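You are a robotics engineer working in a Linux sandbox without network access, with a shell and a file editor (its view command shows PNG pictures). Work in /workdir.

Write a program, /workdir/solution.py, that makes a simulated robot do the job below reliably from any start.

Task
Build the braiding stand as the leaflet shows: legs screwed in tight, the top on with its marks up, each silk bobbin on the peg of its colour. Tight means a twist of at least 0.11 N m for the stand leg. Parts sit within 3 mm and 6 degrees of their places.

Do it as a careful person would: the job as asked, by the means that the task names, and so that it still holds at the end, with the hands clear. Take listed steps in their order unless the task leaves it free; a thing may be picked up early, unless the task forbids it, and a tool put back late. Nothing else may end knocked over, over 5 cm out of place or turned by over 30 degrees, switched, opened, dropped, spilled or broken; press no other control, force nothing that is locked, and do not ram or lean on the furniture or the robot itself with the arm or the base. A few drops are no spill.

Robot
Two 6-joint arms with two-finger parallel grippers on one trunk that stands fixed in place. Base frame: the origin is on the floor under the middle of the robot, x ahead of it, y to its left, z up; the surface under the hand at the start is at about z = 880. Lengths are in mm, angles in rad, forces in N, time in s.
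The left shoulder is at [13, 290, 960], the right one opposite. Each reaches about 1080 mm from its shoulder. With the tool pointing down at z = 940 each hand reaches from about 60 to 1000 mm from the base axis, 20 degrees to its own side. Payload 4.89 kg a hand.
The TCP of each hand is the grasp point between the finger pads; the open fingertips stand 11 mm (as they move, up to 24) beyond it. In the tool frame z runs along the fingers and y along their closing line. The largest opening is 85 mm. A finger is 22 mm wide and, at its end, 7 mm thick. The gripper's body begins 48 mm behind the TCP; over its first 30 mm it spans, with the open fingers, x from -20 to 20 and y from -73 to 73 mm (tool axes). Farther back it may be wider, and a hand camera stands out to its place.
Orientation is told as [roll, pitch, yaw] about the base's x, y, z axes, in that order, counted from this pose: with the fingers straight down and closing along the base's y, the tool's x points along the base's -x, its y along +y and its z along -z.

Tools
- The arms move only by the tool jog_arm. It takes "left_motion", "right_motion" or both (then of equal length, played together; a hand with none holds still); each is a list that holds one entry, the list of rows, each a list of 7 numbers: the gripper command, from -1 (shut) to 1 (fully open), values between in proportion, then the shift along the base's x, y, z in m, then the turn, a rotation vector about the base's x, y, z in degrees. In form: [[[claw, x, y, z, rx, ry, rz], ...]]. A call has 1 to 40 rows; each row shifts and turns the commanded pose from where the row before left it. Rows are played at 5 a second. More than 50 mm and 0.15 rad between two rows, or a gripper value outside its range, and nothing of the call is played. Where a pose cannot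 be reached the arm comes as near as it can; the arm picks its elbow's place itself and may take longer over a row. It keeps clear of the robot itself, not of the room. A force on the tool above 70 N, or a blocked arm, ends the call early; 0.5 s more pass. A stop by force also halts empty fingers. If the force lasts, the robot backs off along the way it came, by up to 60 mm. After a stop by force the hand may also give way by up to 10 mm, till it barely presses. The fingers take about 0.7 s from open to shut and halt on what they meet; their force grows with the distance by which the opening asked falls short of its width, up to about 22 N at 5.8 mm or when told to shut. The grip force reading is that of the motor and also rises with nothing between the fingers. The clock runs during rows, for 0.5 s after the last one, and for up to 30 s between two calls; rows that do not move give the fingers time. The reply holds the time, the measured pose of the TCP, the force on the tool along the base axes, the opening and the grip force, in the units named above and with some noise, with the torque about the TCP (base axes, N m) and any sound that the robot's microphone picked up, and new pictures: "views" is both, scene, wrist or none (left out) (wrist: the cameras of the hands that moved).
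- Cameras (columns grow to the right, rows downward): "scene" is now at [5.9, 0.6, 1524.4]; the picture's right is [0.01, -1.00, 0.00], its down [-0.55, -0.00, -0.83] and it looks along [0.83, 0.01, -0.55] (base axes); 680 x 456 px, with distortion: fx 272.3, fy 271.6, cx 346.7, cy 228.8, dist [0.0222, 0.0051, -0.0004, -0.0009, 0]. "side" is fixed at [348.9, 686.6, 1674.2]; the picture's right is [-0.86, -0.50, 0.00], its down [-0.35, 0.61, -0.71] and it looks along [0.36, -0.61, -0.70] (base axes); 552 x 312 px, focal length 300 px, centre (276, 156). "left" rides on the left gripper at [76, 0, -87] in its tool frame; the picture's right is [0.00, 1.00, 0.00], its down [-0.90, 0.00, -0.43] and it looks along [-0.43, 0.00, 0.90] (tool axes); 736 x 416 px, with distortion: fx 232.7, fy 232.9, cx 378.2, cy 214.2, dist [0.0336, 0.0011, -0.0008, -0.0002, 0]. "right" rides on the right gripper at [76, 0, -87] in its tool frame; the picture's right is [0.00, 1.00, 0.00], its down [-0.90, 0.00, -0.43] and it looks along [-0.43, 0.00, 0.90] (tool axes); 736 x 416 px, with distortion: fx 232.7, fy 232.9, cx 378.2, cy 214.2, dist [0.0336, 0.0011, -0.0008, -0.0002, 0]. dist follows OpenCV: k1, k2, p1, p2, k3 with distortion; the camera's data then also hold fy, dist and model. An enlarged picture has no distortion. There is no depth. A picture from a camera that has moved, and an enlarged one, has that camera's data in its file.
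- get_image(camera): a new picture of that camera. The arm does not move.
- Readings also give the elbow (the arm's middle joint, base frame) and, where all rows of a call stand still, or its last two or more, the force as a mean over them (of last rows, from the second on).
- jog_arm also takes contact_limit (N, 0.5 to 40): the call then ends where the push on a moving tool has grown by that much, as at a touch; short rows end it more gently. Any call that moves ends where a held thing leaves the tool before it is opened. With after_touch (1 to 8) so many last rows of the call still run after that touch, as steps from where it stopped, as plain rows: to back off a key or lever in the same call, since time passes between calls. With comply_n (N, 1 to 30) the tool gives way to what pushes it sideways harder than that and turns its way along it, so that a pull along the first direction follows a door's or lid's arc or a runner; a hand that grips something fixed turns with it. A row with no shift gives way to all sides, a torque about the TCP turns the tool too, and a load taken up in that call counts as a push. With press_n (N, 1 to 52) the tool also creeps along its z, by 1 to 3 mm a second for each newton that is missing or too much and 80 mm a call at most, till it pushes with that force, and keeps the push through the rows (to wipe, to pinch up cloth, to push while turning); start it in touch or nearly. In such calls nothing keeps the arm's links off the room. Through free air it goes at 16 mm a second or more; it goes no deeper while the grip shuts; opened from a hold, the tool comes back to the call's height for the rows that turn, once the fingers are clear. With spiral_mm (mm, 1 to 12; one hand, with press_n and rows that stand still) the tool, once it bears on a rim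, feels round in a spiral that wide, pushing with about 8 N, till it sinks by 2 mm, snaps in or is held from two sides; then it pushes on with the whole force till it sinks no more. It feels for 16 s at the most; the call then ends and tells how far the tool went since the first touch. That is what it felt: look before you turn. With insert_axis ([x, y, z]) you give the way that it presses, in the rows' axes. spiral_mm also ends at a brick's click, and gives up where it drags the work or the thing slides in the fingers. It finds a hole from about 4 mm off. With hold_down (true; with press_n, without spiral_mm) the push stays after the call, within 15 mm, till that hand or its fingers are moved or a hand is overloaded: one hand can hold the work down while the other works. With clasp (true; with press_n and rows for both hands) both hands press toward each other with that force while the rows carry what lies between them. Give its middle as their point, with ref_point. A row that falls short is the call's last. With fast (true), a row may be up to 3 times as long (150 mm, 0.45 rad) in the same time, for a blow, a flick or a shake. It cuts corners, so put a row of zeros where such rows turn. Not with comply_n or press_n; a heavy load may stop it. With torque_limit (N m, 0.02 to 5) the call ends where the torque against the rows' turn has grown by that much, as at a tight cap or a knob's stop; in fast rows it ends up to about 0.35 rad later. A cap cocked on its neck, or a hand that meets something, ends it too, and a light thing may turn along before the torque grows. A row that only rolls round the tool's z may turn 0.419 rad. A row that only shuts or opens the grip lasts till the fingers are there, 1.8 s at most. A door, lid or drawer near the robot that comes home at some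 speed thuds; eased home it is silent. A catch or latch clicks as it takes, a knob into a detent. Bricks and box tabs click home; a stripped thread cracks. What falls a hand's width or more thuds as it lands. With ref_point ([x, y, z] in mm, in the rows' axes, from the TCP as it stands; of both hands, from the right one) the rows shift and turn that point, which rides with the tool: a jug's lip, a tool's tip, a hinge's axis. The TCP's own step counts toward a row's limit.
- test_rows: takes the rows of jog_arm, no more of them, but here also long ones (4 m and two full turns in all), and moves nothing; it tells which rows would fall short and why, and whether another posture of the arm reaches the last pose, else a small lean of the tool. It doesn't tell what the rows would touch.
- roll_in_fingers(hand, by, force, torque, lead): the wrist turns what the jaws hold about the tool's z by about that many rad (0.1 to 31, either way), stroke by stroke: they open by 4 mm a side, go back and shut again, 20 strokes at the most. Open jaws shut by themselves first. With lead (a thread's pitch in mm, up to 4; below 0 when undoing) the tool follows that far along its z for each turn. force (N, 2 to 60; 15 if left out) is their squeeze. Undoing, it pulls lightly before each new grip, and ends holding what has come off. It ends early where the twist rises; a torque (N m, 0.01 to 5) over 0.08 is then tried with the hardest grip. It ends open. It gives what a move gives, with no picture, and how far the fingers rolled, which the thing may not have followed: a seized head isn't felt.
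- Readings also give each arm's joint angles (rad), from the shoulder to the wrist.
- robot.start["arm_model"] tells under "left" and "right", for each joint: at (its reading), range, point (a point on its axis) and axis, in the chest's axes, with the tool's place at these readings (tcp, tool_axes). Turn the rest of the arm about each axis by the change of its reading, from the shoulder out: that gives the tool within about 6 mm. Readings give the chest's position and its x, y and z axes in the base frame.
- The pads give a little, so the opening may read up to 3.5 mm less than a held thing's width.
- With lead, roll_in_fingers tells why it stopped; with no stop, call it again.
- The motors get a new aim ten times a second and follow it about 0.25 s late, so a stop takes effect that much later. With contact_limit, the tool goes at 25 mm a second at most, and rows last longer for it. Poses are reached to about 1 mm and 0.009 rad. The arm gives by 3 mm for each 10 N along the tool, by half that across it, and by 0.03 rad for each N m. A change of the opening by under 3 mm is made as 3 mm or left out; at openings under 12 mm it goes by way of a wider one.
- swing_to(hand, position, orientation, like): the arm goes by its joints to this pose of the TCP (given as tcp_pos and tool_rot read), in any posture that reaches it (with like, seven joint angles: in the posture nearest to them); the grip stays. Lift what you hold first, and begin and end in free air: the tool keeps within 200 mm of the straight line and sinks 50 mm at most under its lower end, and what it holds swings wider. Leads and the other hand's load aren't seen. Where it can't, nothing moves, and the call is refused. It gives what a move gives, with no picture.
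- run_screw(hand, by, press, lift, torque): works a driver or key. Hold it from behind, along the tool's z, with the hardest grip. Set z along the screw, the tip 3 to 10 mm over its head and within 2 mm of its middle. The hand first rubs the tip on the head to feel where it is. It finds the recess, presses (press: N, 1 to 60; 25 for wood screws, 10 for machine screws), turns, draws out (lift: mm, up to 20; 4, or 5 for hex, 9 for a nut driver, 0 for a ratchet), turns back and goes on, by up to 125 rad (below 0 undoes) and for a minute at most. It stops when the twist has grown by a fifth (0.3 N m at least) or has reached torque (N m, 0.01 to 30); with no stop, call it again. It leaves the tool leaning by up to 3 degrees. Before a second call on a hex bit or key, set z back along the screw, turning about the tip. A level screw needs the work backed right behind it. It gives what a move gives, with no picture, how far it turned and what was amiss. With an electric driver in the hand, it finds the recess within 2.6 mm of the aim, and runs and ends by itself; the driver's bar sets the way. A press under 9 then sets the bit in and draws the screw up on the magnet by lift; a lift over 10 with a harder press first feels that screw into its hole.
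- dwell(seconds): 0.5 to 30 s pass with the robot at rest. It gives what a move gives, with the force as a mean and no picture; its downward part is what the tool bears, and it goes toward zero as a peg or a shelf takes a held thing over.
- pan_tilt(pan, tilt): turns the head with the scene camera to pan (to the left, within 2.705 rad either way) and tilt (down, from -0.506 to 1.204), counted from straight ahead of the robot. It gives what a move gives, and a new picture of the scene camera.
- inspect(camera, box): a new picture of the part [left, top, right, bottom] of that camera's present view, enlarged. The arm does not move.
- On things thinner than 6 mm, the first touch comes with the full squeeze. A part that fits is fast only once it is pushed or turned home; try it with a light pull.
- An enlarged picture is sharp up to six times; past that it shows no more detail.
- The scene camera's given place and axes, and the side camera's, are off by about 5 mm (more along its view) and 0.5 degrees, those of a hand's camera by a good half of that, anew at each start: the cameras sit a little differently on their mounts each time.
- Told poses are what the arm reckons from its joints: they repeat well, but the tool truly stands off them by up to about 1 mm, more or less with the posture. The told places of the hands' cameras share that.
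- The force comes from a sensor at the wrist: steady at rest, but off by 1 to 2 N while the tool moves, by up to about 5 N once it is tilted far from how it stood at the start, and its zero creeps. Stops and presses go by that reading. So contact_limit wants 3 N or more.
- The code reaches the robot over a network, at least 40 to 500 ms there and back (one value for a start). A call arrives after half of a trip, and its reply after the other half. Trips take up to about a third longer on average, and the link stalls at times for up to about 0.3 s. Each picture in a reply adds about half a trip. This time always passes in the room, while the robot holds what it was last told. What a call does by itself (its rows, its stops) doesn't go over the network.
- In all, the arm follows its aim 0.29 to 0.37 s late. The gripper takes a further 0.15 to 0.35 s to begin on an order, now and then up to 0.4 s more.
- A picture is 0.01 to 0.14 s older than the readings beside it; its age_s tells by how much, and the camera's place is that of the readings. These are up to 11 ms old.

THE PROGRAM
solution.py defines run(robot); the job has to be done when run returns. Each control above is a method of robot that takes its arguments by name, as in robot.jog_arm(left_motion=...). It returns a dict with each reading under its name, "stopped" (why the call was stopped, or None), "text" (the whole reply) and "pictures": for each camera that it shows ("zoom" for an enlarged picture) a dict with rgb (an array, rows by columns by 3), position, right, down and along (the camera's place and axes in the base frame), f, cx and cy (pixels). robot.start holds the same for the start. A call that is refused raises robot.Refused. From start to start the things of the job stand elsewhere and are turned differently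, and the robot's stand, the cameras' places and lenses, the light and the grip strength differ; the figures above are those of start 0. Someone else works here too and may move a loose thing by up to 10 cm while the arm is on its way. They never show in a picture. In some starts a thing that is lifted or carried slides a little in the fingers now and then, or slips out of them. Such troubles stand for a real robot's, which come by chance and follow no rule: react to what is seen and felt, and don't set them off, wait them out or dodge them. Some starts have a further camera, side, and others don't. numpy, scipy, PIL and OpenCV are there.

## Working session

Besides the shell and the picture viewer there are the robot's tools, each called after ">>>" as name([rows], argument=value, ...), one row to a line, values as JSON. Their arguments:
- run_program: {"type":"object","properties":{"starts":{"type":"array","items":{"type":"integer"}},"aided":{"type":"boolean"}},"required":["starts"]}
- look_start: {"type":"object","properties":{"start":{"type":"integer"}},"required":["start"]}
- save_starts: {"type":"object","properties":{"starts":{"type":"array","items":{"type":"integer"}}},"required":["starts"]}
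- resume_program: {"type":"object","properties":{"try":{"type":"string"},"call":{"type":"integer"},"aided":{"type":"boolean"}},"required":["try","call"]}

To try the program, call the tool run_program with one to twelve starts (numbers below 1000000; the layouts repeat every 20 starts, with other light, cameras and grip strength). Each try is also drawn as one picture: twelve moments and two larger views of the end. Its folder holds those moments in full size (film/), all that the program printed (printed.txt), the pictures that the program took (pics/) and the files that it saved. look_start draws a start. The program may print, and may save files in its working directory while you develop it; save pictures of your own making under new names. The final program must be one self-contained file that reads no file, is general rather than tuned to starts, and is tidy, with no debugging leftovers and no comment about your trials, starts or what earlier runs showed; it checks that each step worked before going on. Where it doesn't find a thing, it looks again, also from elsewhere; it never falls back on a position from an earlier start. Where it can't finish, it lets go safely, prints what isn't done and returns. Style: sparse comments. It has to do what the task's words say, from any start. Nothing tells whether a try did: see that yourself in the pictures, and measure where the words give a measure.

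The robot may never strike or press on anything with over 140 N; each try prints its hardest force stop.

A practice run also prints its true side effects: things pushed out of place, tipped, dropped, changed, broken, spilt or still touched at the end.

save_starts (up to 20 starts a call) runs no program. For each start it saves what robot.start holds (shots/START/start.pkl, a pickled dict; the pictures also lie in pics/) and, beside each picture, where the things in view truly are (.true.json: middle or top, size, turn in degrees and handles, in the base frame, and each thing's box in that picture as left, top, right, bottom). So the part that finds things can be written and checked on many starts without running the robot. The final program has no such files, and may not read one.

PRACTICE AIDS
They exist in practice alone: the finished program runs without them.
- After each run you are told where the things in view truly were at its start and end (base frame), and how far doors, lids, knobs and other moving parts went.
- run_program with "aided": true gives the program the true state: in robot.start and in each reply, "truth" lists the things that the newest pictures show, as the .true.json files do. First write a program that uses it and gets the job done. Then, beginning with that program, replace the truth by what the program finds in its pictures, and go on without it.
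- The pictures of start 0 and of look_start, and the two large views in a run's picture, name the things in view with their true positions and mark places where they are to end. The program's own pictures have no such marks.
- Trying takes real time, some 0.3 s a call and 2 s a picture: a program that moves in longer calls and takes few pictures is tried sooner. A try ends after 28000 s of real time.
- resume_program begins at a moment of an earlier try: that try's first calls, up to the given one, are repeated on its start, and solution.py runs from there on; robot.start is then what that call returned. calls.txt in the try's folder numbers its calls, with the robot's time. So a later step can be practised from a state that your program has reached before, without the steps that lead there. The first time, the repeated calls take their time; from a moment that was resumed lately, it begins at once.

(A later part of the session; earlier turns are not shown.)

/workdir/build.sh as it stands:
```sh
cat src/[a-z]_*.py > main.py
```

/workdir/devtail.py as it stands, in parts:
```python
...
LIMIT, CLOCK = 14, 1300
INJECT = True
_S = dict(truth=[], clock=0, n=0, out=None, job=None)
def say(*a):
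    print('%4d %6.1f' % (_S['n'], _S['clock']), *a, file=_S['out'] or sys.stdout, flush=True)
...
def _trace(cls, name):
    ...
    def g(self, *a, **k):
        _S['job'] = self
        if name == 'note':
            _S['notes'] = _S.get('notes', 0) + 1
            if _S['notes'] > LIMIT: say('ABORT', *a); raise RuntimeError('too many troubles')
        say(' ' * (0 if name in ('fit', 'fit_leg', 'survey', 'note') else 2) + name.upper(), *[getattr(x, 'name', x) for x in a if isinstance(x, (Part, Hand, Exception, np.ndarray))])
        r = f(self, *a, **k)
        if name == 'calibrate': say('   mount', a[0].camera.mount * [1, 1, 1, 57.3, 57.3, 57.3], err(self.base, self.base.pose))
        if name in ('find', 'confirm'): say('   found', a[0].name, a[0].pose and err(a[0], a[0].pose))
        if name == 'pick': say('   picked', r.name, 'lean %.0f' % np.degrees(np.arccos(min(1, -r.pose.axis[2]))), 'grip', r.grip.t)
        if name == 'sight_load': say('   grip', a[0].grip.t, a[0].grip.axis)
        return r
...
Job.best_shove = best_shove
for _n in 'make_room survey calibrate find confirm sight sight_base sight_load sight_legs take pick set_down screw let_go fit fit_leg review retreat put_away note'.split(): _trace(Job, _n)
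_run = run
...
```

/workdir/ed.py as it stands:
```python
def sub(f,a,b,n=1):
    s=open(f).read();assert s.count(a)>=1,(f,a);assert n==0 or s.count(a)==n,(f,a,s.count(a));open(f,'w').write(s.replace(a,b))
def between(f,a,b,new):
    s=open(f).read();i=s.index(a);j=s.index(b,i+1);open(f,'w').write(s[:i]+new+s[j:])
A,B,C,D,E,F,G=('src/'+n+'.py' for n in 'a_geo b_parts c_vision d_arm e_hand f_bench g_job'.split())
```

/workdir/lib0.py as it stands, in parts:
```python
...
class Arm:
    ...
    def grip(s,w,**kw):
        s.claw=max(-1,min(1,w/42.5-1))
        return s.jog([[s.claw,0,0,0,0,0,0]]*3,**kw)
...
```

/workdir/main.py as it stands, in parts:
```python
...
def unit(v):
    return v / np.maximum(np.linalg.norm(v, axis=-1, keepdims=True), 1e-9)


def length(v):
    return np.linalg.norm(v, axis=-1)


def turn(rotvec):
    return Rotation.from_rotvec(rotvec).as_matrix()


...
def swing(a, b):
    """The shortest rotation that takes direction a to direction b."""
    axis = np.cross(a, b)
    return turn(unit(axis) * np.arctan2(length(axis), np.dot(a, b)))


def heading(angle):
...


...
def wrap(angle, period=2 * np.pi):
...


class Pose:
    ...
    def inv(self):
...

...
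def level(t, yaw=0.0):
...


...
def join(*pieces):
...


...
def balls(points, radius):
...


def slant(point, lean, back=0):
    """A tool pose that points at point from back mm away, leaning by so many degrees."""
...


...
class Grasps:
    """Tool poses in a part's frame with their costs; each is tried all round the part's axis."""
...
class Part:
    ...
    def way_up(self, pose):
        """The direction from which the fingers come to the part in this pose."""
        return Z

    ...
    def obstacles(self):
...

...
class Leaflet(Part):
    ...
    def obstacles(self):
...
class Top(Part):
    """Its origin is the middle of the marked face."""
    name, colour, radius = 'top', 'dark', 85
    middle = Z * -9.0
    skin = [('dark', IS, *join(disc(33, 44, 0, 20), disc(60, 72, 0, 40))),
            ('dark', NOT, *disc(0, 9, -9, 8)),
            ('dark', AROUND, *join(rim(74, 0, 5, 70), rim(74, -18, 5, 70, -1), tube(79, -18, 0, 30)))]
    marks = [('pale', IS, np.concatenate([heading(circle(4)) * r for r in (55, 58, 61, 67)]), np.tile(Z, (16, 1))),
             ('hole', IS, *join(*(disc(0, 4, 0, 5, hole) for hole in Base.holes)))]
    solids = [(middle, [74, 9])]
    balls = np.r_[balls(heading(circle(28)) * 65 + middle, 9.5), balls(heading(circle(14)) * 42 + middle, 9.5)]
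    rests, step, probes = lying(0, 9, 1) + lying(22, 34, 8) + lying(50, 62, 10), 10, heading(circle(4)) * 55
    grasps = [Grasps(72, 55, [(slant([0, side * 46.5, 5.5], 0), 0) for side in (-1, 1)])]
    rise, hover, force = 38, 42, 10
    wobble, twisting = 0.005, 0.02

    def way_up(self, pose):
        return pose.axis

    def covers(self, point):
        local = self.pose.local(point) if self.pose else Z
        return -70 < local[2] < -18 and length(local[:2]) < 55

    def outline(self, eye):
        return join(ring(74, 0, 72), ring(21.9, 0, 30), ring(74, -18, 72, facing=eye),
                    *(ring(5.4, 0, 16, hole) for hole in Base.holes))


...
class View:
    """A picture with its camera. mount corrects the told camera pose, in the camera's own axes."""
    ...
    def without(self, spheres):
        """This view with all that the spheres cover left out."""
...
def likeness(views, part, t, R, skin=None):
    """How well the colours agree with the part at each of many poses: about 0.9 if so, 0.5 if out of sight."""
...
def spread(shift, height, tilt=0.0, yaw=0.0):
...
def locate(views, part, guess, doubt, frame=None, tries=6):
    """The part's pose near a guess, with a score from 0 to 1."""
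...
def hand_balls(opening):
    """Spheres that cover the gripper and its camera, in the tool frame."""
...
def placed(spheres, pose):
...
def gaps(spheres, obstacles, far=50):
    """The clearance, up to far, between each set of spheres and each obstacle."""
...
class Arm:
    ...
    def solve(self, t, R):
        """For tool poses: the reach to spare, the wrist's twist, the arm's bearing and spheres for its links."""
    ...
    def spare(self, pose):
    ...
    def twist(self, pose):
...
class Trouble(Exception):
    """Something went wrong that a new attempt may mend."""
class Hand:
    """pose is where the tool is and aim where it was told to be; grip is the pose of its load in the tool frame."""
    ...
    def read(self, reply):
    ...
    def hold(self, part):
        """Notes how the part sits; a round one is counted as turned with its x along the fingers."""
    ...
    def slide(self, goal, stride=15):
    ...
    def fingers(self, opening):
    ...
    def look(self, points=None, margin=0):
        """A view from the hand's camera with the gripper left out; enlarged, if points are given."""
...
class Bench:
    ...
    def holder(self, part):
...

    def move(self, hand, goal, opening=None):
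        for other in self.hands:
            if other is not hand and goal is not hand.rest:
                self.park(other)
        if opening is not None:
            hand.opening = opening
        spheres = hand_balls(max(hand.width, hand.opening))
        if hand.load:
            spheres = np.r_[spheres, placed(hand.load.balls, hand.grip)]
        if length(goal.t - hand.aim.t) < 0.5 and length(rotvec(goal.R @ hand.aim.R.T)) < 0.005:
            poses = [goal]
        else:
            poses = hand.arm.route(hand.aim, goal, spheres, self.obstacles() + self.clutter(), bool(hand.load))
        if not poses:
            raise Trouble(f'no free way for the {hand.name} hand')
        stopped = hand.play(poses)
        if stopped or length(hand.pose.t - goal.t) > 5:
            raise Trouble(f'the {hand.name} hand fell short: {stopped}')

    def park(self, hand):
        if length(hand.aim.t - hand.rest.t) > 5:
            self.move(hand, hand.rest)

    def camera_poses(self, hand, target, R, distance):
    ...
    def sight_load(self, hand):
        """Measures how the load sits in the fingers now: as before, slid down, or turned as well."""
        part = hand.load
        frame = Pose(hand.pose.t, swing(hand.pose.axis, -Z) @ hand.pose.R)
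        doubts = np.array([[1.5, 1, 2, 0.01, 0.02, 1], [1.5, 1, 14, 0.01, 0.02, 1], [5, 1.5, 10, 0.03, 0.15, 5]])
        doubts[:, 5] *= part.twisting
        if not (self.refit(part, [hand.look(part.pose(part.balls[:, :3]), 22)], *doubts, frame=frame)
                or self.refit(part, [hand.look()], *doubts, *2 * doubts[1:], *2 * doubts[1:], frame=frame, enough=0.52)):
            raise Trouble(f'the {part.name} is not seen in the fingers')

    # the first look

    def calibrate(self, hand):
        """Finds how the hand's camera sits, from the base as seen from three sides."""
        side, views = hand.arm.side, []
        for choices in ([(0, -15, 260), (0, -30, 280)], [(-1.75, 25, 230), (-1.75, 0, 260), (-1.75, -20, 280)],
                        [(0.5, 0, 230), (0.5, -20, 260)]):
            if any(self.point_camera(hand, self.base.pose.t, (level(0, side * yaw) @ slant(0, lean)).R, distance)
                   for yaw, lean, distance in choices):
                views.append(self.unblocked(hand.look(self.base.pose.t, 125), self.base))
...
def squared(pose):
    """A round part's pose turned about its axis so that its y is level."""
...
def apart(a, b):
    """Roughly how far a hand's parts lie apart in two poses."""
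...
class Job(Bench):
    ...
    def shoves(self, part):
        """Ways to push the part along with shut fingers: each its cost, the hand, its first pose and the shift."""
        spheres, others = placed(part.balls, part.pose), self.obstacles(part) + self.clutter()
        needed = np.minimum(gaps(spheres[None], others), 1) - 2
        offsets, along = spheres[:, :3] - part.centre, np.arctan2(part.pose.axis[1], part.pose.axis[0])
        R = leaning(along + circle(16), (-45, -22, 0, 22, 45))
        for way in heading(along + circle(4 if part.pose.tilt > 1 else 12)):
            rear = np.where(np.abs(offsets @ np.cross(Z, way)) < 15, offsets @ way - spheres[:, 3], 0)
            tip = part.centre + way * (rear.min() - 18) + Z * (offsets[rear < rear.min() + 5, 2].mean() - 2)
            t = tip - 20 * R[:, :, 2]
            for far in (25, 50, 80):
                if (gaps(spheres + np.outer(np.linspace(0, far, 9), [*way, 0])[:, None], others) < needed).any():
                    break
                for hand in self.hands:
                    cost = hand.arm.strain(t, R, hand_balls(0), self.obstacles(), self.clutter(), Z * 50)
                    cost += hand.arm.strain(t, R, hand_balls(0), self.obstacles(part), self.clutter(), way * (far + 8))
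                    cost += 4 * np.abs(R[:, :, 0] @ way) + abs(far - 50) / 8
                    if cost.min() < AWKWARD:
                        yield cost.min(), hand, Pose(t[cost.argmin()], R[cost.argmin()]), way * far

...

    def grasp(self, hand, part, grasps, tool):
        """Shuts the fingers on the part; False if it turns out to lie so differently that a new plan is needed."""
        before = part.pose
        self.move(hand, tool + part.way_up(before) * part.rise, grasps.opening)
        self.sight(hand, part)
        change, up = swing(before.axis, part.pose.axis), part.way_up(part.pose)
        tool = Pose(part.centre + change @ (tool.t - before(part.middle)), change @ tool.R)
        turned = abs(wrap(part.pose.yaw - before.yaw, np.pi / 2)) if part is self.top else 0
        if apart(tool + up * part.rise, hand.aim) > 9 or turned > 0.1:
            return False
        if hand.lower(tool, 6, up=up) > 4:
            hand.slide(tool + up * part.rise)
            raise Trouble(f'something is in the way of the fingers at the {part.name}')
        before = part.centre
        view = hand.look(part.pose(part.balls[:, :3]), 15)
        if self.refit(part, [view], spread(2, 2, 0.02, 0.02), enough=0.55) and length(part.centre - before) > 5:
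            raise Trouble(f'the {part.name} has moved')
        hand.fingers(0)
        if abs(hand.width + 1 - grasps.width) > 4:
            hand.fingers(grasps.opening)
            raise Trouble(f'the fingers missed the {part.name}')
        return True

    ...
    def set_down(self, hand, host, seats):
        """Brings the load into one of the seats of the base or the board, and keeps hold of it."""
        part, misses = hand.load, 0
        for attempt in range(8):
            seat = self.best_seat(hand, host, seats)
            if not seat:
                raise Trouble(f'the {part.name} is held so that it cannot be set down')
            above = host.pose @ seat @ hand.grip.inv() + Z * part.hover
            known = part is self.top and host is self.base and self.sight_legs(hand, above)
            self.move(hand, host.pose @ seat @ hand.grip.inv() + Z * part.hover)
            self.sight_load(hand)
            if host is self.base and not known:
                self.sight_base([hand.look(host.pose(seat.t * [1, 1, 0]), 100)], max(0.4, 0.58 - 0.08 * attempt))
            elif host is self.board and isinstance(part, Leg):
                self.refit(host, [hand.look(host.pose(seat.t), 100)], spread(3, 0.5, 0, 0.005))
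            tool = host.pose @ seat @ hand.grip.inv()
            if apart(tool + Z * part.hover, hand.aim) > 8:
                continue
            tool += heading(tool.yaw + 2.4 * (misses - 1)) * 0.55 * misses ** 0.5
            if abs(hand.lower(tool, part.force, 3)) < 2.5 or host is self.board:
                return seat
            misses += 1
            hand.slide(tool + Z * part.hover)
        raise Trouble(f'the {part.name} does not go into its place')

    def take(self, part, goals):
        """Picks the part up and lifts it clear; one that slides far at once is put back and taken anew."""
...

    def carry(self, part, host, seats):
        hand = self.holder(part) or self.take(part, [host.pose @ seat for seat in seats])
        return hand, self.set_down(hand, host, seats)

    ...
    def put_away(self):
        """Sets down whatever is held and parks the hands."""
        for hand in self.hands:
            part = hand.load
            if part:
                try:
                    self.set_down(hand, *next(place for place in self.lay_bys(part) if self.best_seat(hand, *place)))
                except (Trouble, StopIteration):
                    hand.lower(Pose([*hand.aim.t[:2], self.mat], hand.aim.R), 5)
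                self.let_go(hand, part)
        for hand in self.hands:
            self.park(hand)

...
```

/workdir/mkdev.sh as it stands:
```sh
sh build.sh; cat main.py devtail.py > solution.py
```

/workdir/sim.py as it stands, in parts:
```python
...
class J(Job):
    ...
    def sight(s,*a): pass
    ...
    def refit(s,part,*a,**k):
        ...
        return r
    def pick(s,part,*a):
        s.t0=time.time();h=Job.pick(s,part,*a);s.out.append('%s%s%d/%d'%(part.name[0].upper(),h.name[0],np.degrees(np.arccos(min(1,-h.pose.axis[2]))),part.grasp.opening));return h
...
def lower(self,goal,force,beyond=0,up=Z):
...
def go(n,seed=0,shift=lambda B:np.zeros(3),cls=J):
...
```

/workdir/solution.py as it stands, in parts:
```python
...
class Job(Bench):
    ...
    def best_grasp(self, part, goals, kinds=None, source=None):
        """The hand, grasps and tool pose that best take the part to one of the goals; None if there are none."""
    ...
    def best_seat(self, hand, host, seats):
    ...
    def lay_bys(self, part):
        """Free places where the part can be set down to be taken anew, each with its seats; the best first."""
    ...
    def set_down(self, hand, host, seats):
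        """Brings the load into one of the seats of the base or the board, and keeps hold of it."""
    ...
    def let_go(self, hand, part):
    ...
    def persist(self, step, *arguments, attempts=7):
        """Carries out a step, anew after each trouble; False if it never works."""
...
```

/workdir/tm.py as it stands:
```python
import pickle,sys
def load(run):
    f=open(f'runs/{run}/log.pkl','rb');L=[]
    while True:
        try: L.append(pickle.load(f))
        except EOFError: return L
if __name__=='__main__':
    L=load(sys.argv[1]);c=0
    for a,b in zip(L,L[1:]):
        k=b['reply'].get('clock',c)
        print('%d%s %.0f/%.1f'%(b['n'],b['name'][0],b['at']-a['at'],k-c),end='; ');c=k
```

```bash
cd /workdir && cat > t21.py <<'EOF'
from main import *
np.set_printoptions(precision=2,suppress=True,linewidth=200)
arms={1:Arm([60,420,960]),-1:Arm([60,-420,960])}
s=1
for P in ([470,0,1230],[520,0,1250]):
  for psi in (-30,-20,0,20,30):
    H=level(P,s*np.radians(psi))@Pose(0,turn(-X*s*np.pi/4));n=H.axis;u=-s*H.R[:,1]
    g=Pose(H.t+14*n,np.transpose([-u,np.cross(-n,-u),-n]))
    out=[]
    for pose in (g,g+100*n):
        sp,tw,b,l=arms[s].solve(pose.t[None],pose.R[None]);out.append('G %.0f %.2f s%.2f'%(sp[0],tw[0],abs(heading(b[0]+np.pi/2)@pose.axis)))
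    for sign in (1,-1):
      for back in (62,162):
        pose=Pose(H.t+back*u,np.transpose([np.cross(sign*n,-u),sign*n,-u]))
        sp,tw,b,l=arms[-s].solve(pose.t[None],pose.R[None]);out.append('T %.0f %.2f s%.2f'%(sp[0],tw[0],abs(heading(b[0]+np.pi/2)@pose.axis)))
    print(P,psi,' | '.join(out))
EOF
python3 t21.py
cat > t22.py <<'EOF'
import glob,re,sys,numpy as np
from PIL import Image
from tm import load
from main import *
up,down=[],[]
for run in sorted(glob.glob('runs/01[1234]_*'))[int(sys.argv[1])::2]:
    run=run[5:];L=load(run);files=sorted(glob.glob(f'runs/{run}/pics/*.png'));lines=open(f'runs/{run}/out.txt').read().split('\n')
    want={}
    for a,b in zip(lines,lines[1:]):
        m=re.match(r'\s*(\d+).*locate top ([\d.]+) moved \S+ \[([^\]]*)\] tilt (\S+) yaw (\S+).*\(tilt (\d+)',b)
        if 'SIGHT_LOAD' in a and m: want[int(m[1])]=(np.array(m[3].split(),float),float(m[4]),float(m[5]),int(m[6]))
    for l in L:
        for name,p in l['reply'].get('pictures',{}).items():
            f=next(f for f in files if f.endswith('_'+name+'.png'));files.remove(f)
            if l['n'] in want:
                c,tilt,yaw,tt=want[l['n']];v=View(dict(p,rgb=np.array(Image.open(f).convert('RGB'))),np.zeros(6))
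                h=l['kw']['camera'];top=Top();hand=v.told@Pose([76,0,-87],np.transpose([[0,1,0],[-.9,0,-.43],[-.43,0,.9]])).inv()
                R=swing(Z,-unit(hand.axis))@turn(Z*np.radians(yaw));g=Pose(c+9*R[:,2],R)
                v=v.without(placed(hand_balls(55),hand))
                pose,s=locate([v],top,g,spread(3,3,0.02))
                (down if tt>90 else up).append(round(float(likeness([v],top,pose.t[None],pose.R[None],top.marks[:1])[0]),2))
print(sorted(up));print(sorted(down))
EOF
(timeout 550 python3 t22.py 0 & timeout 550 python3 t22.py 1; wait)
```

```text
[470, 0, 1230] -30 G 159 -1.96 s0.68 | G 92 -2.11 s0.65 | T 190 -0.99 s0.48 | T 126 -0.83 s0.56 | T 190 2.15 s0.48 | T 126 2.31 s0.56
[470, 0, 1230] -20 G 194 -1.73 s0.70 | G 132 -1.92 s0.68 | T 207 -0.75 s0.59 | T 152 -0.54 s0.65 | T 207 2.39 s0.59 | T 152 2.60 s0.65
[470, 0, 1230] 0 G 259 -1.24 s0.69 | G 210 -1.45 s0.70 | T 238 -0.23 s0.70 | T 181 -0.00 s0.71 | T 238 2.91 s0.70 | T 181 3.14 s0.71
[470, 0, 1230] 20 G 232 -0.75 s0.56 | G 179 -0.92 s0.62 | T 165 0.25 s0.70 | T 98 0.43 s0.67 | T 165 -2.89 s0.70 | T 98 -2.71 s0.67
[470, 0, 1230] 30 G 218 -0.53 s0.45 | G 158 -0.65 s0.52 | T 128 0.46 s0.67 | T 57 0.60 s0.64 | T 128 -2.68 s0.67 | T 57 -2.54 s0.64
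[520, 0, 1250] -30 G 111 -1.98 s0.68 | G 44 -2.12 s0.65 | T 234 -0.96 s0.50 | T 173 -0.81 s0.57 | T 234 2.18 s0.50 | T 173 2.33 s0.57
[520, 0, 1250] -20 G 146 -1.76 s0.70 | G 85 -1.93 s0.68 | T 250 -0.72 s0.60 | T 201 -0.54 s0.65 | T 250 2.42 s0.60 | T 201 2.61 s0.65
[520, 0, 1250] 0 G 213 -1.27 s0.69 | G 166 -1.47 s0.71 | T 193 -0.21 s0.70 | T 138 -0.00 s0.71 | T 193 2.93 s0.70 | T 138 3.14 s0.71
[520, 0, 1250] 20 G 261 -0.78 s0.58 | G 226 -0.94 s0.63 | T 118 0.27 s0.69 | T 53 0.44 s0.67 | T 118 -2.87 s0.69 | T 53 -2.71 s0.67
[520, 0, 1250] 30 G 260 -0.56 s0.47 | G 203 -0.68 s0.53 | T 80 0.48 s0.66 | T 10 0.61 s0.63 | T 80 -2.66 s0.66 | T 10 -2.53 s0.63
[0.92, 0.93, 0.93, 0.93, 0.93, 0.94, 0.94, 0.94, 0.95, 0.95, 0.95, 0.96, 0.96, 0.96, 0.96, 0.96, 0.96, 0.96, 0.96, 0.96, 0.96, 0.96, 0.96, 0.96, 0.96, 0.96, 0.96, 0.96, 0.96, 0.96, 0.96, 0.96, 0.97, 0.97, 0.97, 0.97, 0.97, 0.97, 0.97, 0.97, 0.97, 0.97, 0.97, 0.97, 0.97, 0.97, 0.97, 0.97, 0.97, 0.97, 0.97, 0.97]
[0.11, 0.12, 0.13, 0.15, 0.15, 0.17]
[0.75, 0.76, 0.76, 0.81, 0.83, 0.87, 0.9, 0.9, 0.92, 0.92, 0.92, 0.93, 0.93, 0.93, 0.94, 0.94, 0.94, 0.95, 0.95, 0.95, 0.95, 0.95, 0.95, 0.96, 0.96, 0.96, 0.96, 0.96, 0.96, 0.96, 0.96, 0.96, 0.96, 0.96, 0.96, 0.96, 0.96, 0.96, 0.97, 0.97, 0.97, 0.97, 0.97, 0.97, 0.97, 0.97, 0.97, 0.97, 0.97, 0.97, 0.97, 0.97, 0.97]
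[0.11, 0.12, 0.13, 0.13, 0.13, 0.14, 0.14, 0.2]
```

```bash
cd /workdir && cp -r src src_014 && cat > p4.py <<'EOF'
from ed import *
sub(B,'''    """Its origin is the middle of the marked face."""''','''    """Its origin is the middle of the upper face."""''')
sub(B,"""    rise, hover, force = 38, 42, 10
""","""    by_edge = Grasps(44, 18, [(Pose([-62, 0, -9], np.transpose([side * Y, side * Z, X])), 0) for side in (-1, 1)])
    rise, hover, force = 38, 42, 10
""")
between(F,"    def move(self, hand, goal, opening=None):","        if opening is not None:",'''    def other(self, hand):
        return next(other for other in self.hands if other is not hand)

    def move(self, hand, goal, opening=None):
        self.park(self.other(hand))
        self.travel(hand, goal, opening)

    def travel(self, hand, goal, opening=None):
''')
sub(F,"            self.move(hand, hand.rest)\n","            self.travel(hand, hand.rest)\n")
sub(F,'''    # the first look
''','''    def marks_show(self, hand):
        top = self.top
        view = hand.look(top.pose(top.balls[:, :3]), 22)
        return likeness([view], top, top.pose.t[None], top.pose.R[None], top.marks[:1])[0] > 0.45

    # the first look
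''')
between(G,"    def grasp(self, hand, part, grasps, tool):","    def pick(",'''    def close_in(self, hand, part, tool, up):
        start = hand.aim
        if hand.lower(tool, 6, up=up) > 4:
            hand.slide(start)
            raise Trouble(f'something is in the way of the fingers at the {part.name}')

    def shut(self, hand, part, grasps):
        hand.fingers(0)
        if abs(hand.width + 1 - grasps.width) > 4:
            hand.fingers(grasps.opening)
            raise Trouble(f'the fingers missed the {part.name}')

    def grasp(self, hand, part, grasps, tool):
        """Shuts the fingers on the part; False if it turns out to lie so differently that a new plan is needed."""
        before = part.pose
        self.move(hand, tool + part.way_up(before) * part.rise, grasps.opening)
        self.sight(hand, part)
        change, up = swing(before.axis, part.pose.axis), part.way_up(part.pose)
        tool = Pose(part.centre + change @ (tool.t - before(part.middle)), change @ tool.R)
        turned = abs(wrap(part.pose.yaw - before.yaw, np.pi / 2)) if part is self.top else 0
        if apart(tool + up * part.rise, hand.aim) > 9 or turned > 0.1:
            return False
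        self.close_in(hand, part, tool, up)
        before = part.centre
        view = hand.look(part.pose(part.balls[:, :3]), 15)
        if self.refit(part, [view], spread(2, 2, 0.02, 0.02), enough=0.55) and length(part.centre - before) > 5:
            raise Trouble(f'the {part.name} has moved')
        self.shut(hand, part, grasps)
        return True

''')
sub(G,"""    def carry(self, part, host, seats):
        hand = self.holder(part) or self.take(part, [host.pose @ seat for seat in seats])
        return""",'''    def hand_over(self, giver, taker, grasps):
        """The taker, which hovers before the top, grips it; the giver lets go and draws back."""
        top = self.top
        tool = min((squared(top.pose) @ tool for tool in grasps.tools), key=lambda tool: apart(tool, taker.aim))
        self.close_in(taker, top, tool, -tool.axis)
        self.shut(taker, top, grasps)
        giver.load = None
        giver.fingers(top.grasp.opening)
        top.grasp = grasps
        taker.hold(top)
        giver.slide(giver.aim @ Pose(Z * -110), 20)

    def turn_over(self, hand):
        """The other hand takes the top by its upper edge and rolls it half round; then this one takes it back."""
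        top, other, side = self.top, self.other(hand), hand.arm.side
        slope = level([470, 0, 1230], -0.35 * side) @ Pose(0, turn(-X * side * np.pi / 4))
        self.move(hand, slope @ level(0, -side * np.pi / 2) @ slant(0, 0))
        self.sight_load(hand)
        edge = min((squared(top.pose) @ tool for tool in Top.by_edge.tools[::24]), key=lambda tool: abs(other.arm.twist(tool)))
        self.travel(other, edge @ Pose(Z * -110), Top.by_edge.opening)
        self.hand_over(hand, other, Top.by_edge)
        for _ in range(2):
            other.slide(other.aim @ level(0, -side * np.pi / 2))
        top.pose = top.pose @ Pose(2 * top.middle, turn(X * np.pi))
        other.hold(top)
        view = hand.look(top.pose(top.balls[:, :3]), 25).without(placed(hand_balls(other.width), other.pose))
        self.refit(top, [view], spread(3, 3, 0.03, 0.03), spread(8, 8, 0.1, 0.1))
        self.hand_over(other, hand, Top.grasps[0])
        self.sight_load(hand)

    def carry(self, part, host, seats):
        hand = self.holder(part) or self.take(part, [host.pose @ seat for seat in seats])
        for _ in range(2):
            if part is not self.top or host is not self.base or self.marks_show(hand):
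                break
            self.turn_over(hand)
        return''')
sub(G,"""            if apart(tool + Z * part.hover, hand.aim) > 8:
                continue
""","""            if apart(tool + Z * part.hover, hand.aim) > 8 and (host is self.base or attempt < 2):
                continue
""")
sub(G,"            for far in (25, 50, 80):\n","            for far in (25, 50, 80) if isinstance(part, Leg) else (25, 50):\n")
sub(G,"""                except (Trouble, StopIteration):
                    hand.lower(""","""                except (Trouble, StopIteration):
                    if not hand.load:
                        raise
                    hand.lower(""")
EOF
python3 p4.py && sh build.sh && cat > s4.py <<'EOF'
from sim import *
class T(J):
    flips=1
    def marks_show(s,hand):
        s.flips-=1;return s.flips<0
    def shut(s,hand,part,grasps):
        s.robot.w=grasps.width;Job.shut(s,hand,part,grasps)
    def turn_over(s,hand):
        play=Hand.play;worst=[99]
        def p(h,poses,**k):
            o=s.other(h)
            for q in poses:
                a,b=[np.r_[placed(hand_balls(x.opening or x.width),P),x.arm.solve(P.t[None],P.R[None])[3][0]] for x,P in ((h,q),(o,o.pose))]
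                worst[0]=min(worst[0],(length(a[:,None,:3]-b[:,:3])-a[:,None,3]-b[:,3]).min())
            r=play(h,poses,**k)
            g=gaps(placed(hand_balls(h.width),h.pose)[None],s.top.obstacles()).min()
            print('  ',h.name,len(poses),h.pose.t,'twist %.2f spare %.0f'%(h.arm.twist(h.pose),h.arm.spare(h.pose)),'w %.0f'%h.width,'hands %.0f top %.0f'%(worst[0],g),s.top.centre,s.top.pose.axis);worst[0]=99
            return r
        Hand.play=p;Job.turn_over(s,hand);s.park(s.other(hand));Hand.play=play;print('grip',hand.grip.t,hand.grip.axis)
class V:
    def without(s,*a): return s
Hand.look=lambda *a:V()
go(0,0,cls=T)
class T2(T):
    def survey(s):
        T.survey(s);s.top.pose=level([560,-230,910],.3)
        for b in s.bobbins: b.pose=b.pose+Y*400*(b.pose.t[1]<-100)
go(0,0,cls=T2)
EOF
python3 s4.py
```

```text
   left 15 [ 470.    0. 1230.] twist -1.71 spare 202 w 55 hands 99 top -10 [ 510.17  -25.58 1219.75] [0.24 0.66 0.71]
   right 10 [ 468.46 -139.82 1341.37] twist -0.42 spare 173 w 44 hands 99 top 50 [ 510.17  -25.58 1219.75] [0.24 0.66 0.71]
   right 8 [ 495.13  -66.76 1263.59] twist -0.66 spare 232 w 44 hands 22 top 13 [ 510.17  -25.58 1219.75] [0.24 0.66 0.71]
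   right 2 [ 495.13  -66.76 1263.59] twist -0.66 spare 232 w 18 hands 22 top -0 [ 510.17  -25.58 1219.75] [0.24 0.66 0.71]
   left 2 [ 470.    0. 1230.] twist -1.71 spare 202 w 72 hands 25 top -11 [ 510.17  -25.58 1219.75] [0.24 0.66 0.71]
   left 6 [ 496.67   73.07 1307.78] twist -1.91 spare 134 w 72 hands 26 top 50 [ 510.17  -25.58 1219.75] [0.24 0.66 0.71]
   right 16 [ 495.13  -66.76 1263.59] twist 0.91 spare 232 w 18 hands 94 top -0 [ 510.17  -25.58 1219.75] [-0.94  0.34  0.  ]
   right 16 [ 495.13  -66.76 1263.59] twist 2.48 spare 232 w 18 hands 94 top -0 [ 510.17  -25.58 1219.75] [-0.24 -0.66 -0.71]
   left 8 [ 470.    0. 1230.] twist -1.71 spare 202 w 72 hands 25 top -11 [ 510.17  -25.58 1219.75] [0.24 0.66 0.71]
   left 2 [ 470.    0. 1230.] twist -1.71 spare 202 w 55 hands 25 top -10 [ 510.17  -25.58 1219.75] [0.24 0.66 0.71]
   right 2 [ 495.13  -66.76 1263.59] twist 2.48 spare 232 w 44 hands 22 top 13 [ 510.17  -25.58 1219.75] [0.24 0.66 0.71]
   right 6 [ 468.46 -139.82 1341.37] twist 2.72 spare 173 w 44 hands 40 top 50 [ 510.17  -25.58 1219.75] [0.24 0.66 0.71]
   right 24 [ 330. -520. 1200.] twist 0.84 spare 28 w 44 hands 99 top 50 [ 510.17  -25.58 1219.75] [0.24 0.66 0.71]
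grip [-0.  46.5  5.5] [-0.  0. -1.]
0 Lr0/44>0 Lr0/44>0 Lr0/44>0 Lr0/44>0 Tl0/72>0 Yr21/54>21 Gl21/54>22 Bl45/54>45 Rr21/54>21  1409 8s
   right 37 [ 470.    0. 1230.] twist 1.71 spare 202 w 55 hands 99 top -10 [ 422.8    -6.31 1219.75] [ 0.24 -0.66  0.71]
   left 10 [ 381.1   107.94 1341.37] twist 0.56 spare 104 w 44 hands 99 top 50 [ 422.8    -6.31 1219.75] [ 0.24 -0.66  0.71]
   left 8 [ 407.77   34.87 1263.59] twist 0.81 spare 169 w 44 hands 22 top 13 [ 422.8    -6.31 1219.75] [ 0.24 -0.66  0.71]
   left 2 [ 407.77   34.87 1263.59] twist 0.81 spare 169 w 18 hands 22 top -0 [ 422.8    -6.31 1219.75] [ 0.24 -0.66  0.71]
   right 2 [ 470.    0. 1230.] twist 1.71 spare 202 w 72 hands 25 top -11 [ 422.8    -6.31 1219.75] [ 0.24 -0.66  0.71]
   right 6 [ 496.67  -73.07 1307.78] twist 1.91 spare 134 w 72 hands 26 top 50 [ 422.8    -6.31 1219.75] [ 0.24 -0.66  0.71]
   left 16 [ 407.77   34.87 1263.59] twist -0.76 spare 169 w 18 hands 94 top -0 [ 422.8    -6.31 1219.75] [-0.94 -0.34 -0.  ]
   left 16 [ 407.77   34.87 1263.59] twist -2.33 spare 169 w 18 hands 94 top -0 [ 422.8    -6.31 1219.75] [-0.24  0.66 -0.71]
   right 8 [ 470.    0. 1230.] twist 1.71 spare 202 w 72 hands 25 top -11 [ 422.8    -6.31 1219.75] [ 0.24 -0.66  0.71]
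   right 2 [ 470.    0. 1230.] twist 1.71 spare 202 w 55 hands 25 top -10 [ 422.8    -6.31 1219.75] [ 0.24 -0.66  0.71]
   left 2 [ 407.77   34.87 1263.59] twist -2.33 spare 169 w 44 hands 22 top 13 [ 422.8    -6.31 1219.75] [ 0.24 -0.66  0.71]
   left 6 [ 381.1   107.94 1341.37] twist -2.58 spare 104 w 44 hands 40 top 50 [ 422.8    -6.31 1219.75] [ 0.24 -0.66  0.71]
   left 24 [ 330.  520. 1200.] twist -0.84 spare 28 w 44 hands 99 top 50 [ 422.8    -6.31 1219.75] [ 0.24 -0.66  0.71]
grip [-0.  46.5  5.5] [ 0.  0. -1.]
0 Lr0/44>0 Lr0/44>0 Lr0/44>0 Lr0/44>0 Tr0/72>0 [no hand can get at the yellow bobbin][no hand can get at the yellow bobbin][no hand can get at the yellow bobbin][no hand can get at the yellow bobbin][no hand can get at the yellow bobbin][no hand can get at the yellow bobbin][no hand can get at the yellow bobbin]Gl21/54>21 Bl55/54>55 Rl21/54>21 [no hand can get at the yellow bobbin][no hand can get at the yellow bobbin][no hand can get at the yellow bobbin][no hand can get at the yellow bobbin][no hand can get at the yellow bobbin][no hand can get at the yellow bobbin][no hand can get at the yellow bobbin]FAILED 1350 85s
```

```bash
cd /workdir && python3 - <<'EOF'
from ed import *
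sub('devtail.py',"INJECT = True","INJECT = False")
sub('devtail.py',"'make_room survey","'turn_over hand_over marks_show make_room survey")
sub('devtail.py',"        if name == 'sight_load':","        if name == 'marks_show': say('   marks', r)\n        if name == 'sight_load':")
EOF
sh mkdev.sh && cat >> solution.py <<'EOF'
def build(self):
    self.surveyed = False
    self.surveyed = self.persist(self.survey, attempts=3)
    top = self.top
    def flip(hand):
        self.turn_over(hand); print('marks', hand.name, self.marks_show(hand))
    hand = self.take(top, [top.pose]); print('marks', self.marks_show(hand))
    flip(hand)
    top.pose, keep = Pose(self.base.pose.t + [0, -230, 0], top.pose.R), top.pose
    host, seats = next(p for p in self.lay_bys(top) if self.best_seat(hand, *p)); top.pose = keep
    self.set_down(hand, host, seats); self.let_go(hand, top)
    hand.arm.strain = lambda t, *a: np.full(len(t), np.inf)
    if not self.best_grasp(top, [top.pose]): del hand.arm.strain
    h = self.take(top, [top.pose]); hand.arm.__dict__.pop('strain', None); print('marks', self.marks_show(h))
    flip(h)
Job.build = build
EOF
echo ok
```

```text
ok
```

>>> run_program(starts=[140,145,149,153], aided=true)

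```text
start 140: the program ran to its end; ended at 213 s after 83 calls; force stops 0; side effects: none; picture: runs/015_start140/film.png
truly, at the start (base frame, mm): round stand top middle [704.0, 359.0, 901.0], turned -34.0 degrees; silk bobbin middle [783.0, -13.0, 912.0], turned -179.0 degrees; silk bobbin middle [640.0, -279.0, 912.0], turned -85.0 degrees; silk bobbin middle [787.0, -111.0, 912.0], turned -89.0 degrees; silk bobbin middle [745.0, 103.0, 912.0], turned -61.0 degrees; stand leg middle [770.0, -175.0, 988.0], turned -90.0 degrees; stand leg middle [770.0, -235.0, 988.0], turned -90.0 degrees; stand leg middle [770.0, -295.0, 988.0], turned -90.0 degrees; stand leg middle [770.0, -355.0, 988.0], turned -90.0 degrees; braiding stand base middle [602.0, 15.0, 917.0], turned -90.0 degrees; braiding stand board middle [670.0, 15.0, 895.0], turned -90.0 degrees; paste dauber middle [850.0, 270.0, 909.0], turned 90.0 degrees
truly, at the end (base frame, mm): round stand top middle [580.0, 249.0, 901.0], turned 30.0 degrees; silk bobbin middle [783.0, -13.0, 912.0], turned -179.0 degrees; silk bobbin middle [640.0, -279.0, 912.0], turned -85.0 degrees; silk bobbin middle [787.0, -111.0, 912.0], turned -89.0 degrees; silk bobbin middle [745.0, 103.0, 912.0], turned -61.0 degrees; stand leg middle [770.0, -175.0, 988.0], turned -90.0 degrees; stand leg middle [770.0, -235.0, 988.0], turned -90.0 degrees; stand leg middle [770.0, -295.0, 988.0], turned -90.0 degrees; stand leg middle [770.0, -355.0, 988.0], turned -90.0 degrees; button packet middle [360.0, -620.0, 883.0], turned -90.0 degrees; repair ticket middle [370.0, 660.0, 881.0], turned -90.0 degrees; rubber stamp middle [470.0, 660.0, 919.0], turned -90.0 degrees; gummed tape dispenser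 lever middle [505.0, 822.0, 1066.0], turned to -0.0 degrees (shut 0.0, open 65.0); bag sealer arm middle [460.0, -834.0, 1020.0], turned to 20.0 degrees (shut 20.0, open 0.0)
truly, parts that move: gummed tape dispenser lever turns from 0 (shut) to 65 (open) degrees: -0 at the start, -0 to -0 on the way, -0 at the end; bag sealer arm turns from 20 (shut) to 0 (open) degrees: 20 at the start, 20 to 20 on the way, 20 at the end; packing table top center drawer slides from 0 (shut) to 288 (open) mm: 0 at the start, 0 to 0 on the way, 0 at the end
marks True
marks left False
marks False
marks right True
Not in place: leg, leg, leg, leg, top, red bobbin, blue bobbin, yellow bobbin, green bobbin
clock 213.3 calls 83 real 1180

start 145: the program ran to its end; ended at 221 s after 83 calls; force stops 0; side effects: none; picture: runs/015_start145/film.png
truly, at the start (base frame, mm): round stand top middle [649.0, 317.0, 901.0], turned 139.0 degrees; silk bobbin middle [716.0, -62.0, 912.0], turned 50.0 degrees; silk bobbin middle [641.0, -283.0, 912.0], turned 40.0 degrees; silk bobbin middle [786.0, -24.0, 912.0], turned -51.0 degrees; silk bobbin middle [725.0, 169.0, 912.0], turned 142.0 degrees; stand leg middle [770.0, -175.0, 988.0], turned -90.0 degrees; stand leg middle [770.0, -235.0, 988.0], turned -90.0 degrees; stand leg middle [770.0, -295.0, 988.0], turned -90.0 degrees; stand leg middle [770.0, -355.0, 988.0], turned -90.0 degrees; braiding stand base middle [602.0, 15.0, 917.0], turned -90.0 degrees; braiding stand board middle [670.0, 15.0, 895.0], turned -90.0 degrees
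truly, at the end (base frame, mm): round stand top middle [580.0, 249.0, 901.0], turned -165.0 degrees; silk bobbin middle [716.0, -62.0, 912.0], turned 50.0 degrees; silk bobbin middle [641.0, -283.0, 912.0], turned 40.0 degrees; silk bobbin middle [786.0, -24.0, 912.0], turned -51.0 degrees; silk bobbin middle [725.0, 169.0, 912.0], turned 142.0 degrees; stand leg middle [770.0, -175.0, 988.0], turned -90.0 degrees; stand leg middle [770.0, -235.0, 988.0], turned -90.0 degrees; stand leg middle [770.0, -295.0, 988.0], turned -90.0 degrees; stand leg middle [770.0, -355.0, 988.0], turned -90.0 degrees; button packet middle [360.0, -620.0, 883.0], turned -90.0 degrees; repair ticket middle [370.0, 660.0, 881.0], turned -90.0 degrees; rubber stamp middle [470.0, 660.0, 919.0], turned -90.0 degrees; gummed tape dispenser lever middle [505.0, 822.0, 1066.0], turned to -0.0 degrees (shut 0.0, open 65.0); bag sealer arm middle [460.0, -834.0, 1020.0], turned to 20.0 degrees (shut 20.0, open 0.0)
truly, parts that move: gummed tape dispenser lever turns from 0 (shut) to 65 (open) degrees: -0 at the start, -0 to -0 on the way, -0 at the end; packing table top center drawer slides from 0 (shut) to 288 (open) mm: 0 at the start, 0 to 0 on the way, 0 at the end; bag sealer arm turns from 20 (shut) to 0 (open) degrees: 20 at the start, 20 to 20 on the way, 20 at the end
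marks True
marks left False
marks False
marks right True
Not in place: leg, leg, leg, leg, top, red bobbin, blue bobbin, yellow bobbin, green bobbin
clock 220.7 calls 83 real 1222

start 149: the program ran to its end; ended at 207 s after 83 calls; force stops 0; side effects: none; picture: runs/015_start149/film.png
truly, at the start (base frame, mm): round stand top middle [580.0, 348.0, 901.0], turned 121.0 degrees; silk bobbin middle [665.0, -78.0, 912.0], turned -46.0 degrees; silk bobbin middle [650.0, -231.0, 912.0], turned 90.0 degrees; silk bobbin middle [659.0, 91.0, 912.0], turned -134.0 degrees; silk bobbin middle [718.0, 218.0, 912.0], turned -78.0 degrees; stand leg middle [720.0, -125.0, 988.0], turned -90.0 degrees; stand leg middle [720.0, -185.0, 988.0], turned -90.0 degrees; stand leg middle [720.0, -245.0, 988.0], turned -90.0 degrees; stand leg middle [720.0, -305.0, 988.0], turned -90.0 degrees; braiding stand base middle [552.0, 65.0, 917.0], turned -90.0 degrees; braiding stand board middle [620.0, 65.0, 895.0], turned -90.0 degrees; paste dauber middle [800.0, 320.0, 909.0], turned 90.0 degrees; bag sealer plug middle [693.0, -570.0, 965.0], turned -90.0 degrees; leaflet middle [880.0, -78.0, 1013.0], turned -90.0 degrees; paste pot middle [810.0, 400.0, 894.0], turned -90.0 degrees
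truly, at the end (base frame, mm): round stand top middle [531.0, -196.0, 901.0], turned 105.0 degrees; silk bobbin middle [665.0, -78.0, 912.0], turned -46.0 degrees; silk bobbin middle [650.0, -231.0, 912.0], turned 90.0 degrees; silk bobbin middle [659.0, 91.0, 912.0], turned -134.0 degrees; silk bobbin middle [718.0, 218.0, 912.0], turned -78.0 degrees; stand leg middle [720.0, -125.0, 988.0], turned -90.0 degrees; stand leg middle [720.0, -185.0, 988.0], turned -90.0 degrees; stand leg middle [720.0, -245.0, 988.0], turned -90.0 degrees; stand leg middle [720.0, -305.0, 988.0], turned -90.0 degrees; button packet middle [310.0, -570.0, 883.0], turned -90.0 degrees; bag sealer arm middle [410.0, -784.0, 1020.0], turned to 20.0 degrees (shut 20.0, open 0.0); rubber stamp middle [420.0, 710.0, 919.0], turned -90.0 degrees; repair ticket middle [320.0, 710.0, 881.0], turned -90.0 degrees; gummed tape dispenser lever middle [455.0, 872.0, 1066.0], turned to -0.0 degrees (shut 0.0, open 65.0); bag sealer middle [372.0, -810.0, 927.0], turned -90.0 degrees; bag sealer cord middle [556.0, -704.0, 887.0]
truly, parts that move: gummed tape dispenser lever turns from 0 (shut) to 65 (open) degrees: -0 at the start, -0 to -0 on the way, -0 at the end; bag sealer arm turns from 20 (shut) to 0 (open) degrees: 20 at the start, 20 to 20 on the way, 20 at the end; packing table top center drawer slides from 0 (shut) to 288 (open) mm: 0 at the start, 0 to 0 on the way, 0 at the end
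marks True
marks left False
marks False
marks right True
Not in place: leg, leg, leg, leg, top, red bobbin, blue bobbin, yellow bobbin, green bobbin
clock 206.8 calls 83 real 1138

start 153: the program ran to its end; ended at 213 s after 83 calls; force stops 0; side effects: none; picture: runs/015_start153/film.png
truly, at the start (base frame, mm): round stand top middle [636.0, 328.0, 901.0], turned -175.0 degrees; silk bobbin middle [598.0, -234.0, 912.0], turned 160.0 degrees; silk bobbin middle [615.0, -103.0, 912.0], turned -170.0 degrees; silk bobbin middle [739.0, 2.0, 912.0], turned -76.0 degrees; silk bobbin middle [681.0, 148.0, 912.0], turned 83.0 degrees; stand leg middle [720.0, -125.0, 988.0], turned -90.0 degrees; stand leg middle [720.0, -185.0, 988.0], turned -90.0 degrees; stand leg middle [720.0, -245.0, 988.0], turned -90.0 degrees; stand leg middle [720.0, -305.0, 988.0], turned -90.0 degrees; braiding stand base middle [552.0, 65.0, 917.0], turned -90.0 degrees; braiding stand board middle [620.0, 65.0, 895.0], turned -90.0 degrees; paste dauber middle [800.0, 320.0, 909.0], turned 90.0 degrees
truly, at the end (base frame, mm): round stand top middle [530.0, 299.0, 901.0], turned -105.0 degrees; silk bobbin middle [598.0, -234.0, 912.0], turned 160.0 degrees; silk bobbin middle [615.0, -103.0, 912.0], turned -170.0 degrees; silk bobbin middle [739.0, 2.0, 912.0], turned -76.0 degrees; silk bobbin middle [681.0, 148.0, 912.0], turned 83.0 degrees; stand leg middle [720.0, -125.0, 988.0], turned -90.0 degrees; stand leg middle [720.0, -185.0, 988.0], turned -90.0 degrees; stand leg middle [720.0, -245.0, 988.0], turned -90.0 degrees; stand leg middle [720.0, -305.0, 988.0], turned -90.0 degrees; button packet middle [310.0, -570.0, 883.0],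 turned -90.0 degrees; bag sealer arm middle [410.0, -784.0, 1020.0], turned to 20.0 degrees (shut 20.0, open 0.0); rubber stamp middle [420.0, 710.0, 919.0], turned -90.0 degrees; repair ticket middle [320.0, 710.0, 881.0], turned -90.0 degrees; bag sealer middle [372.0, -810.0, 927.0], turned -90.0 degrees; bag sealer cord middle [556.0, -704.0, 887.0]; bag sealer plug middle [693.0, -570.0, 965.0], turned -90.0 degrees
truly, parts that move: bag sealer arm turns from 20 (shut) to 0 (open) degrees: 20 at the start, 20 to 20 on the way, 20 at the end; packing table top center drawer slides from 0 (shut) to 288 (open) mm: 0 at the start, 0 to 0 on the way, 0 at the end; gummed tape dispenser lever turns from 0 (shut) to 65 (open) degrees: -0 at the start, -0 to -0 on the way, -0 at the end
marks True
marks left False
marks False
marks right True
Not in place: leg, leg, leg, leg, top, red bobbin, blue bobbin, yellow bobbin, green bobbin
clock 212.5 calls 83 real 1185
```

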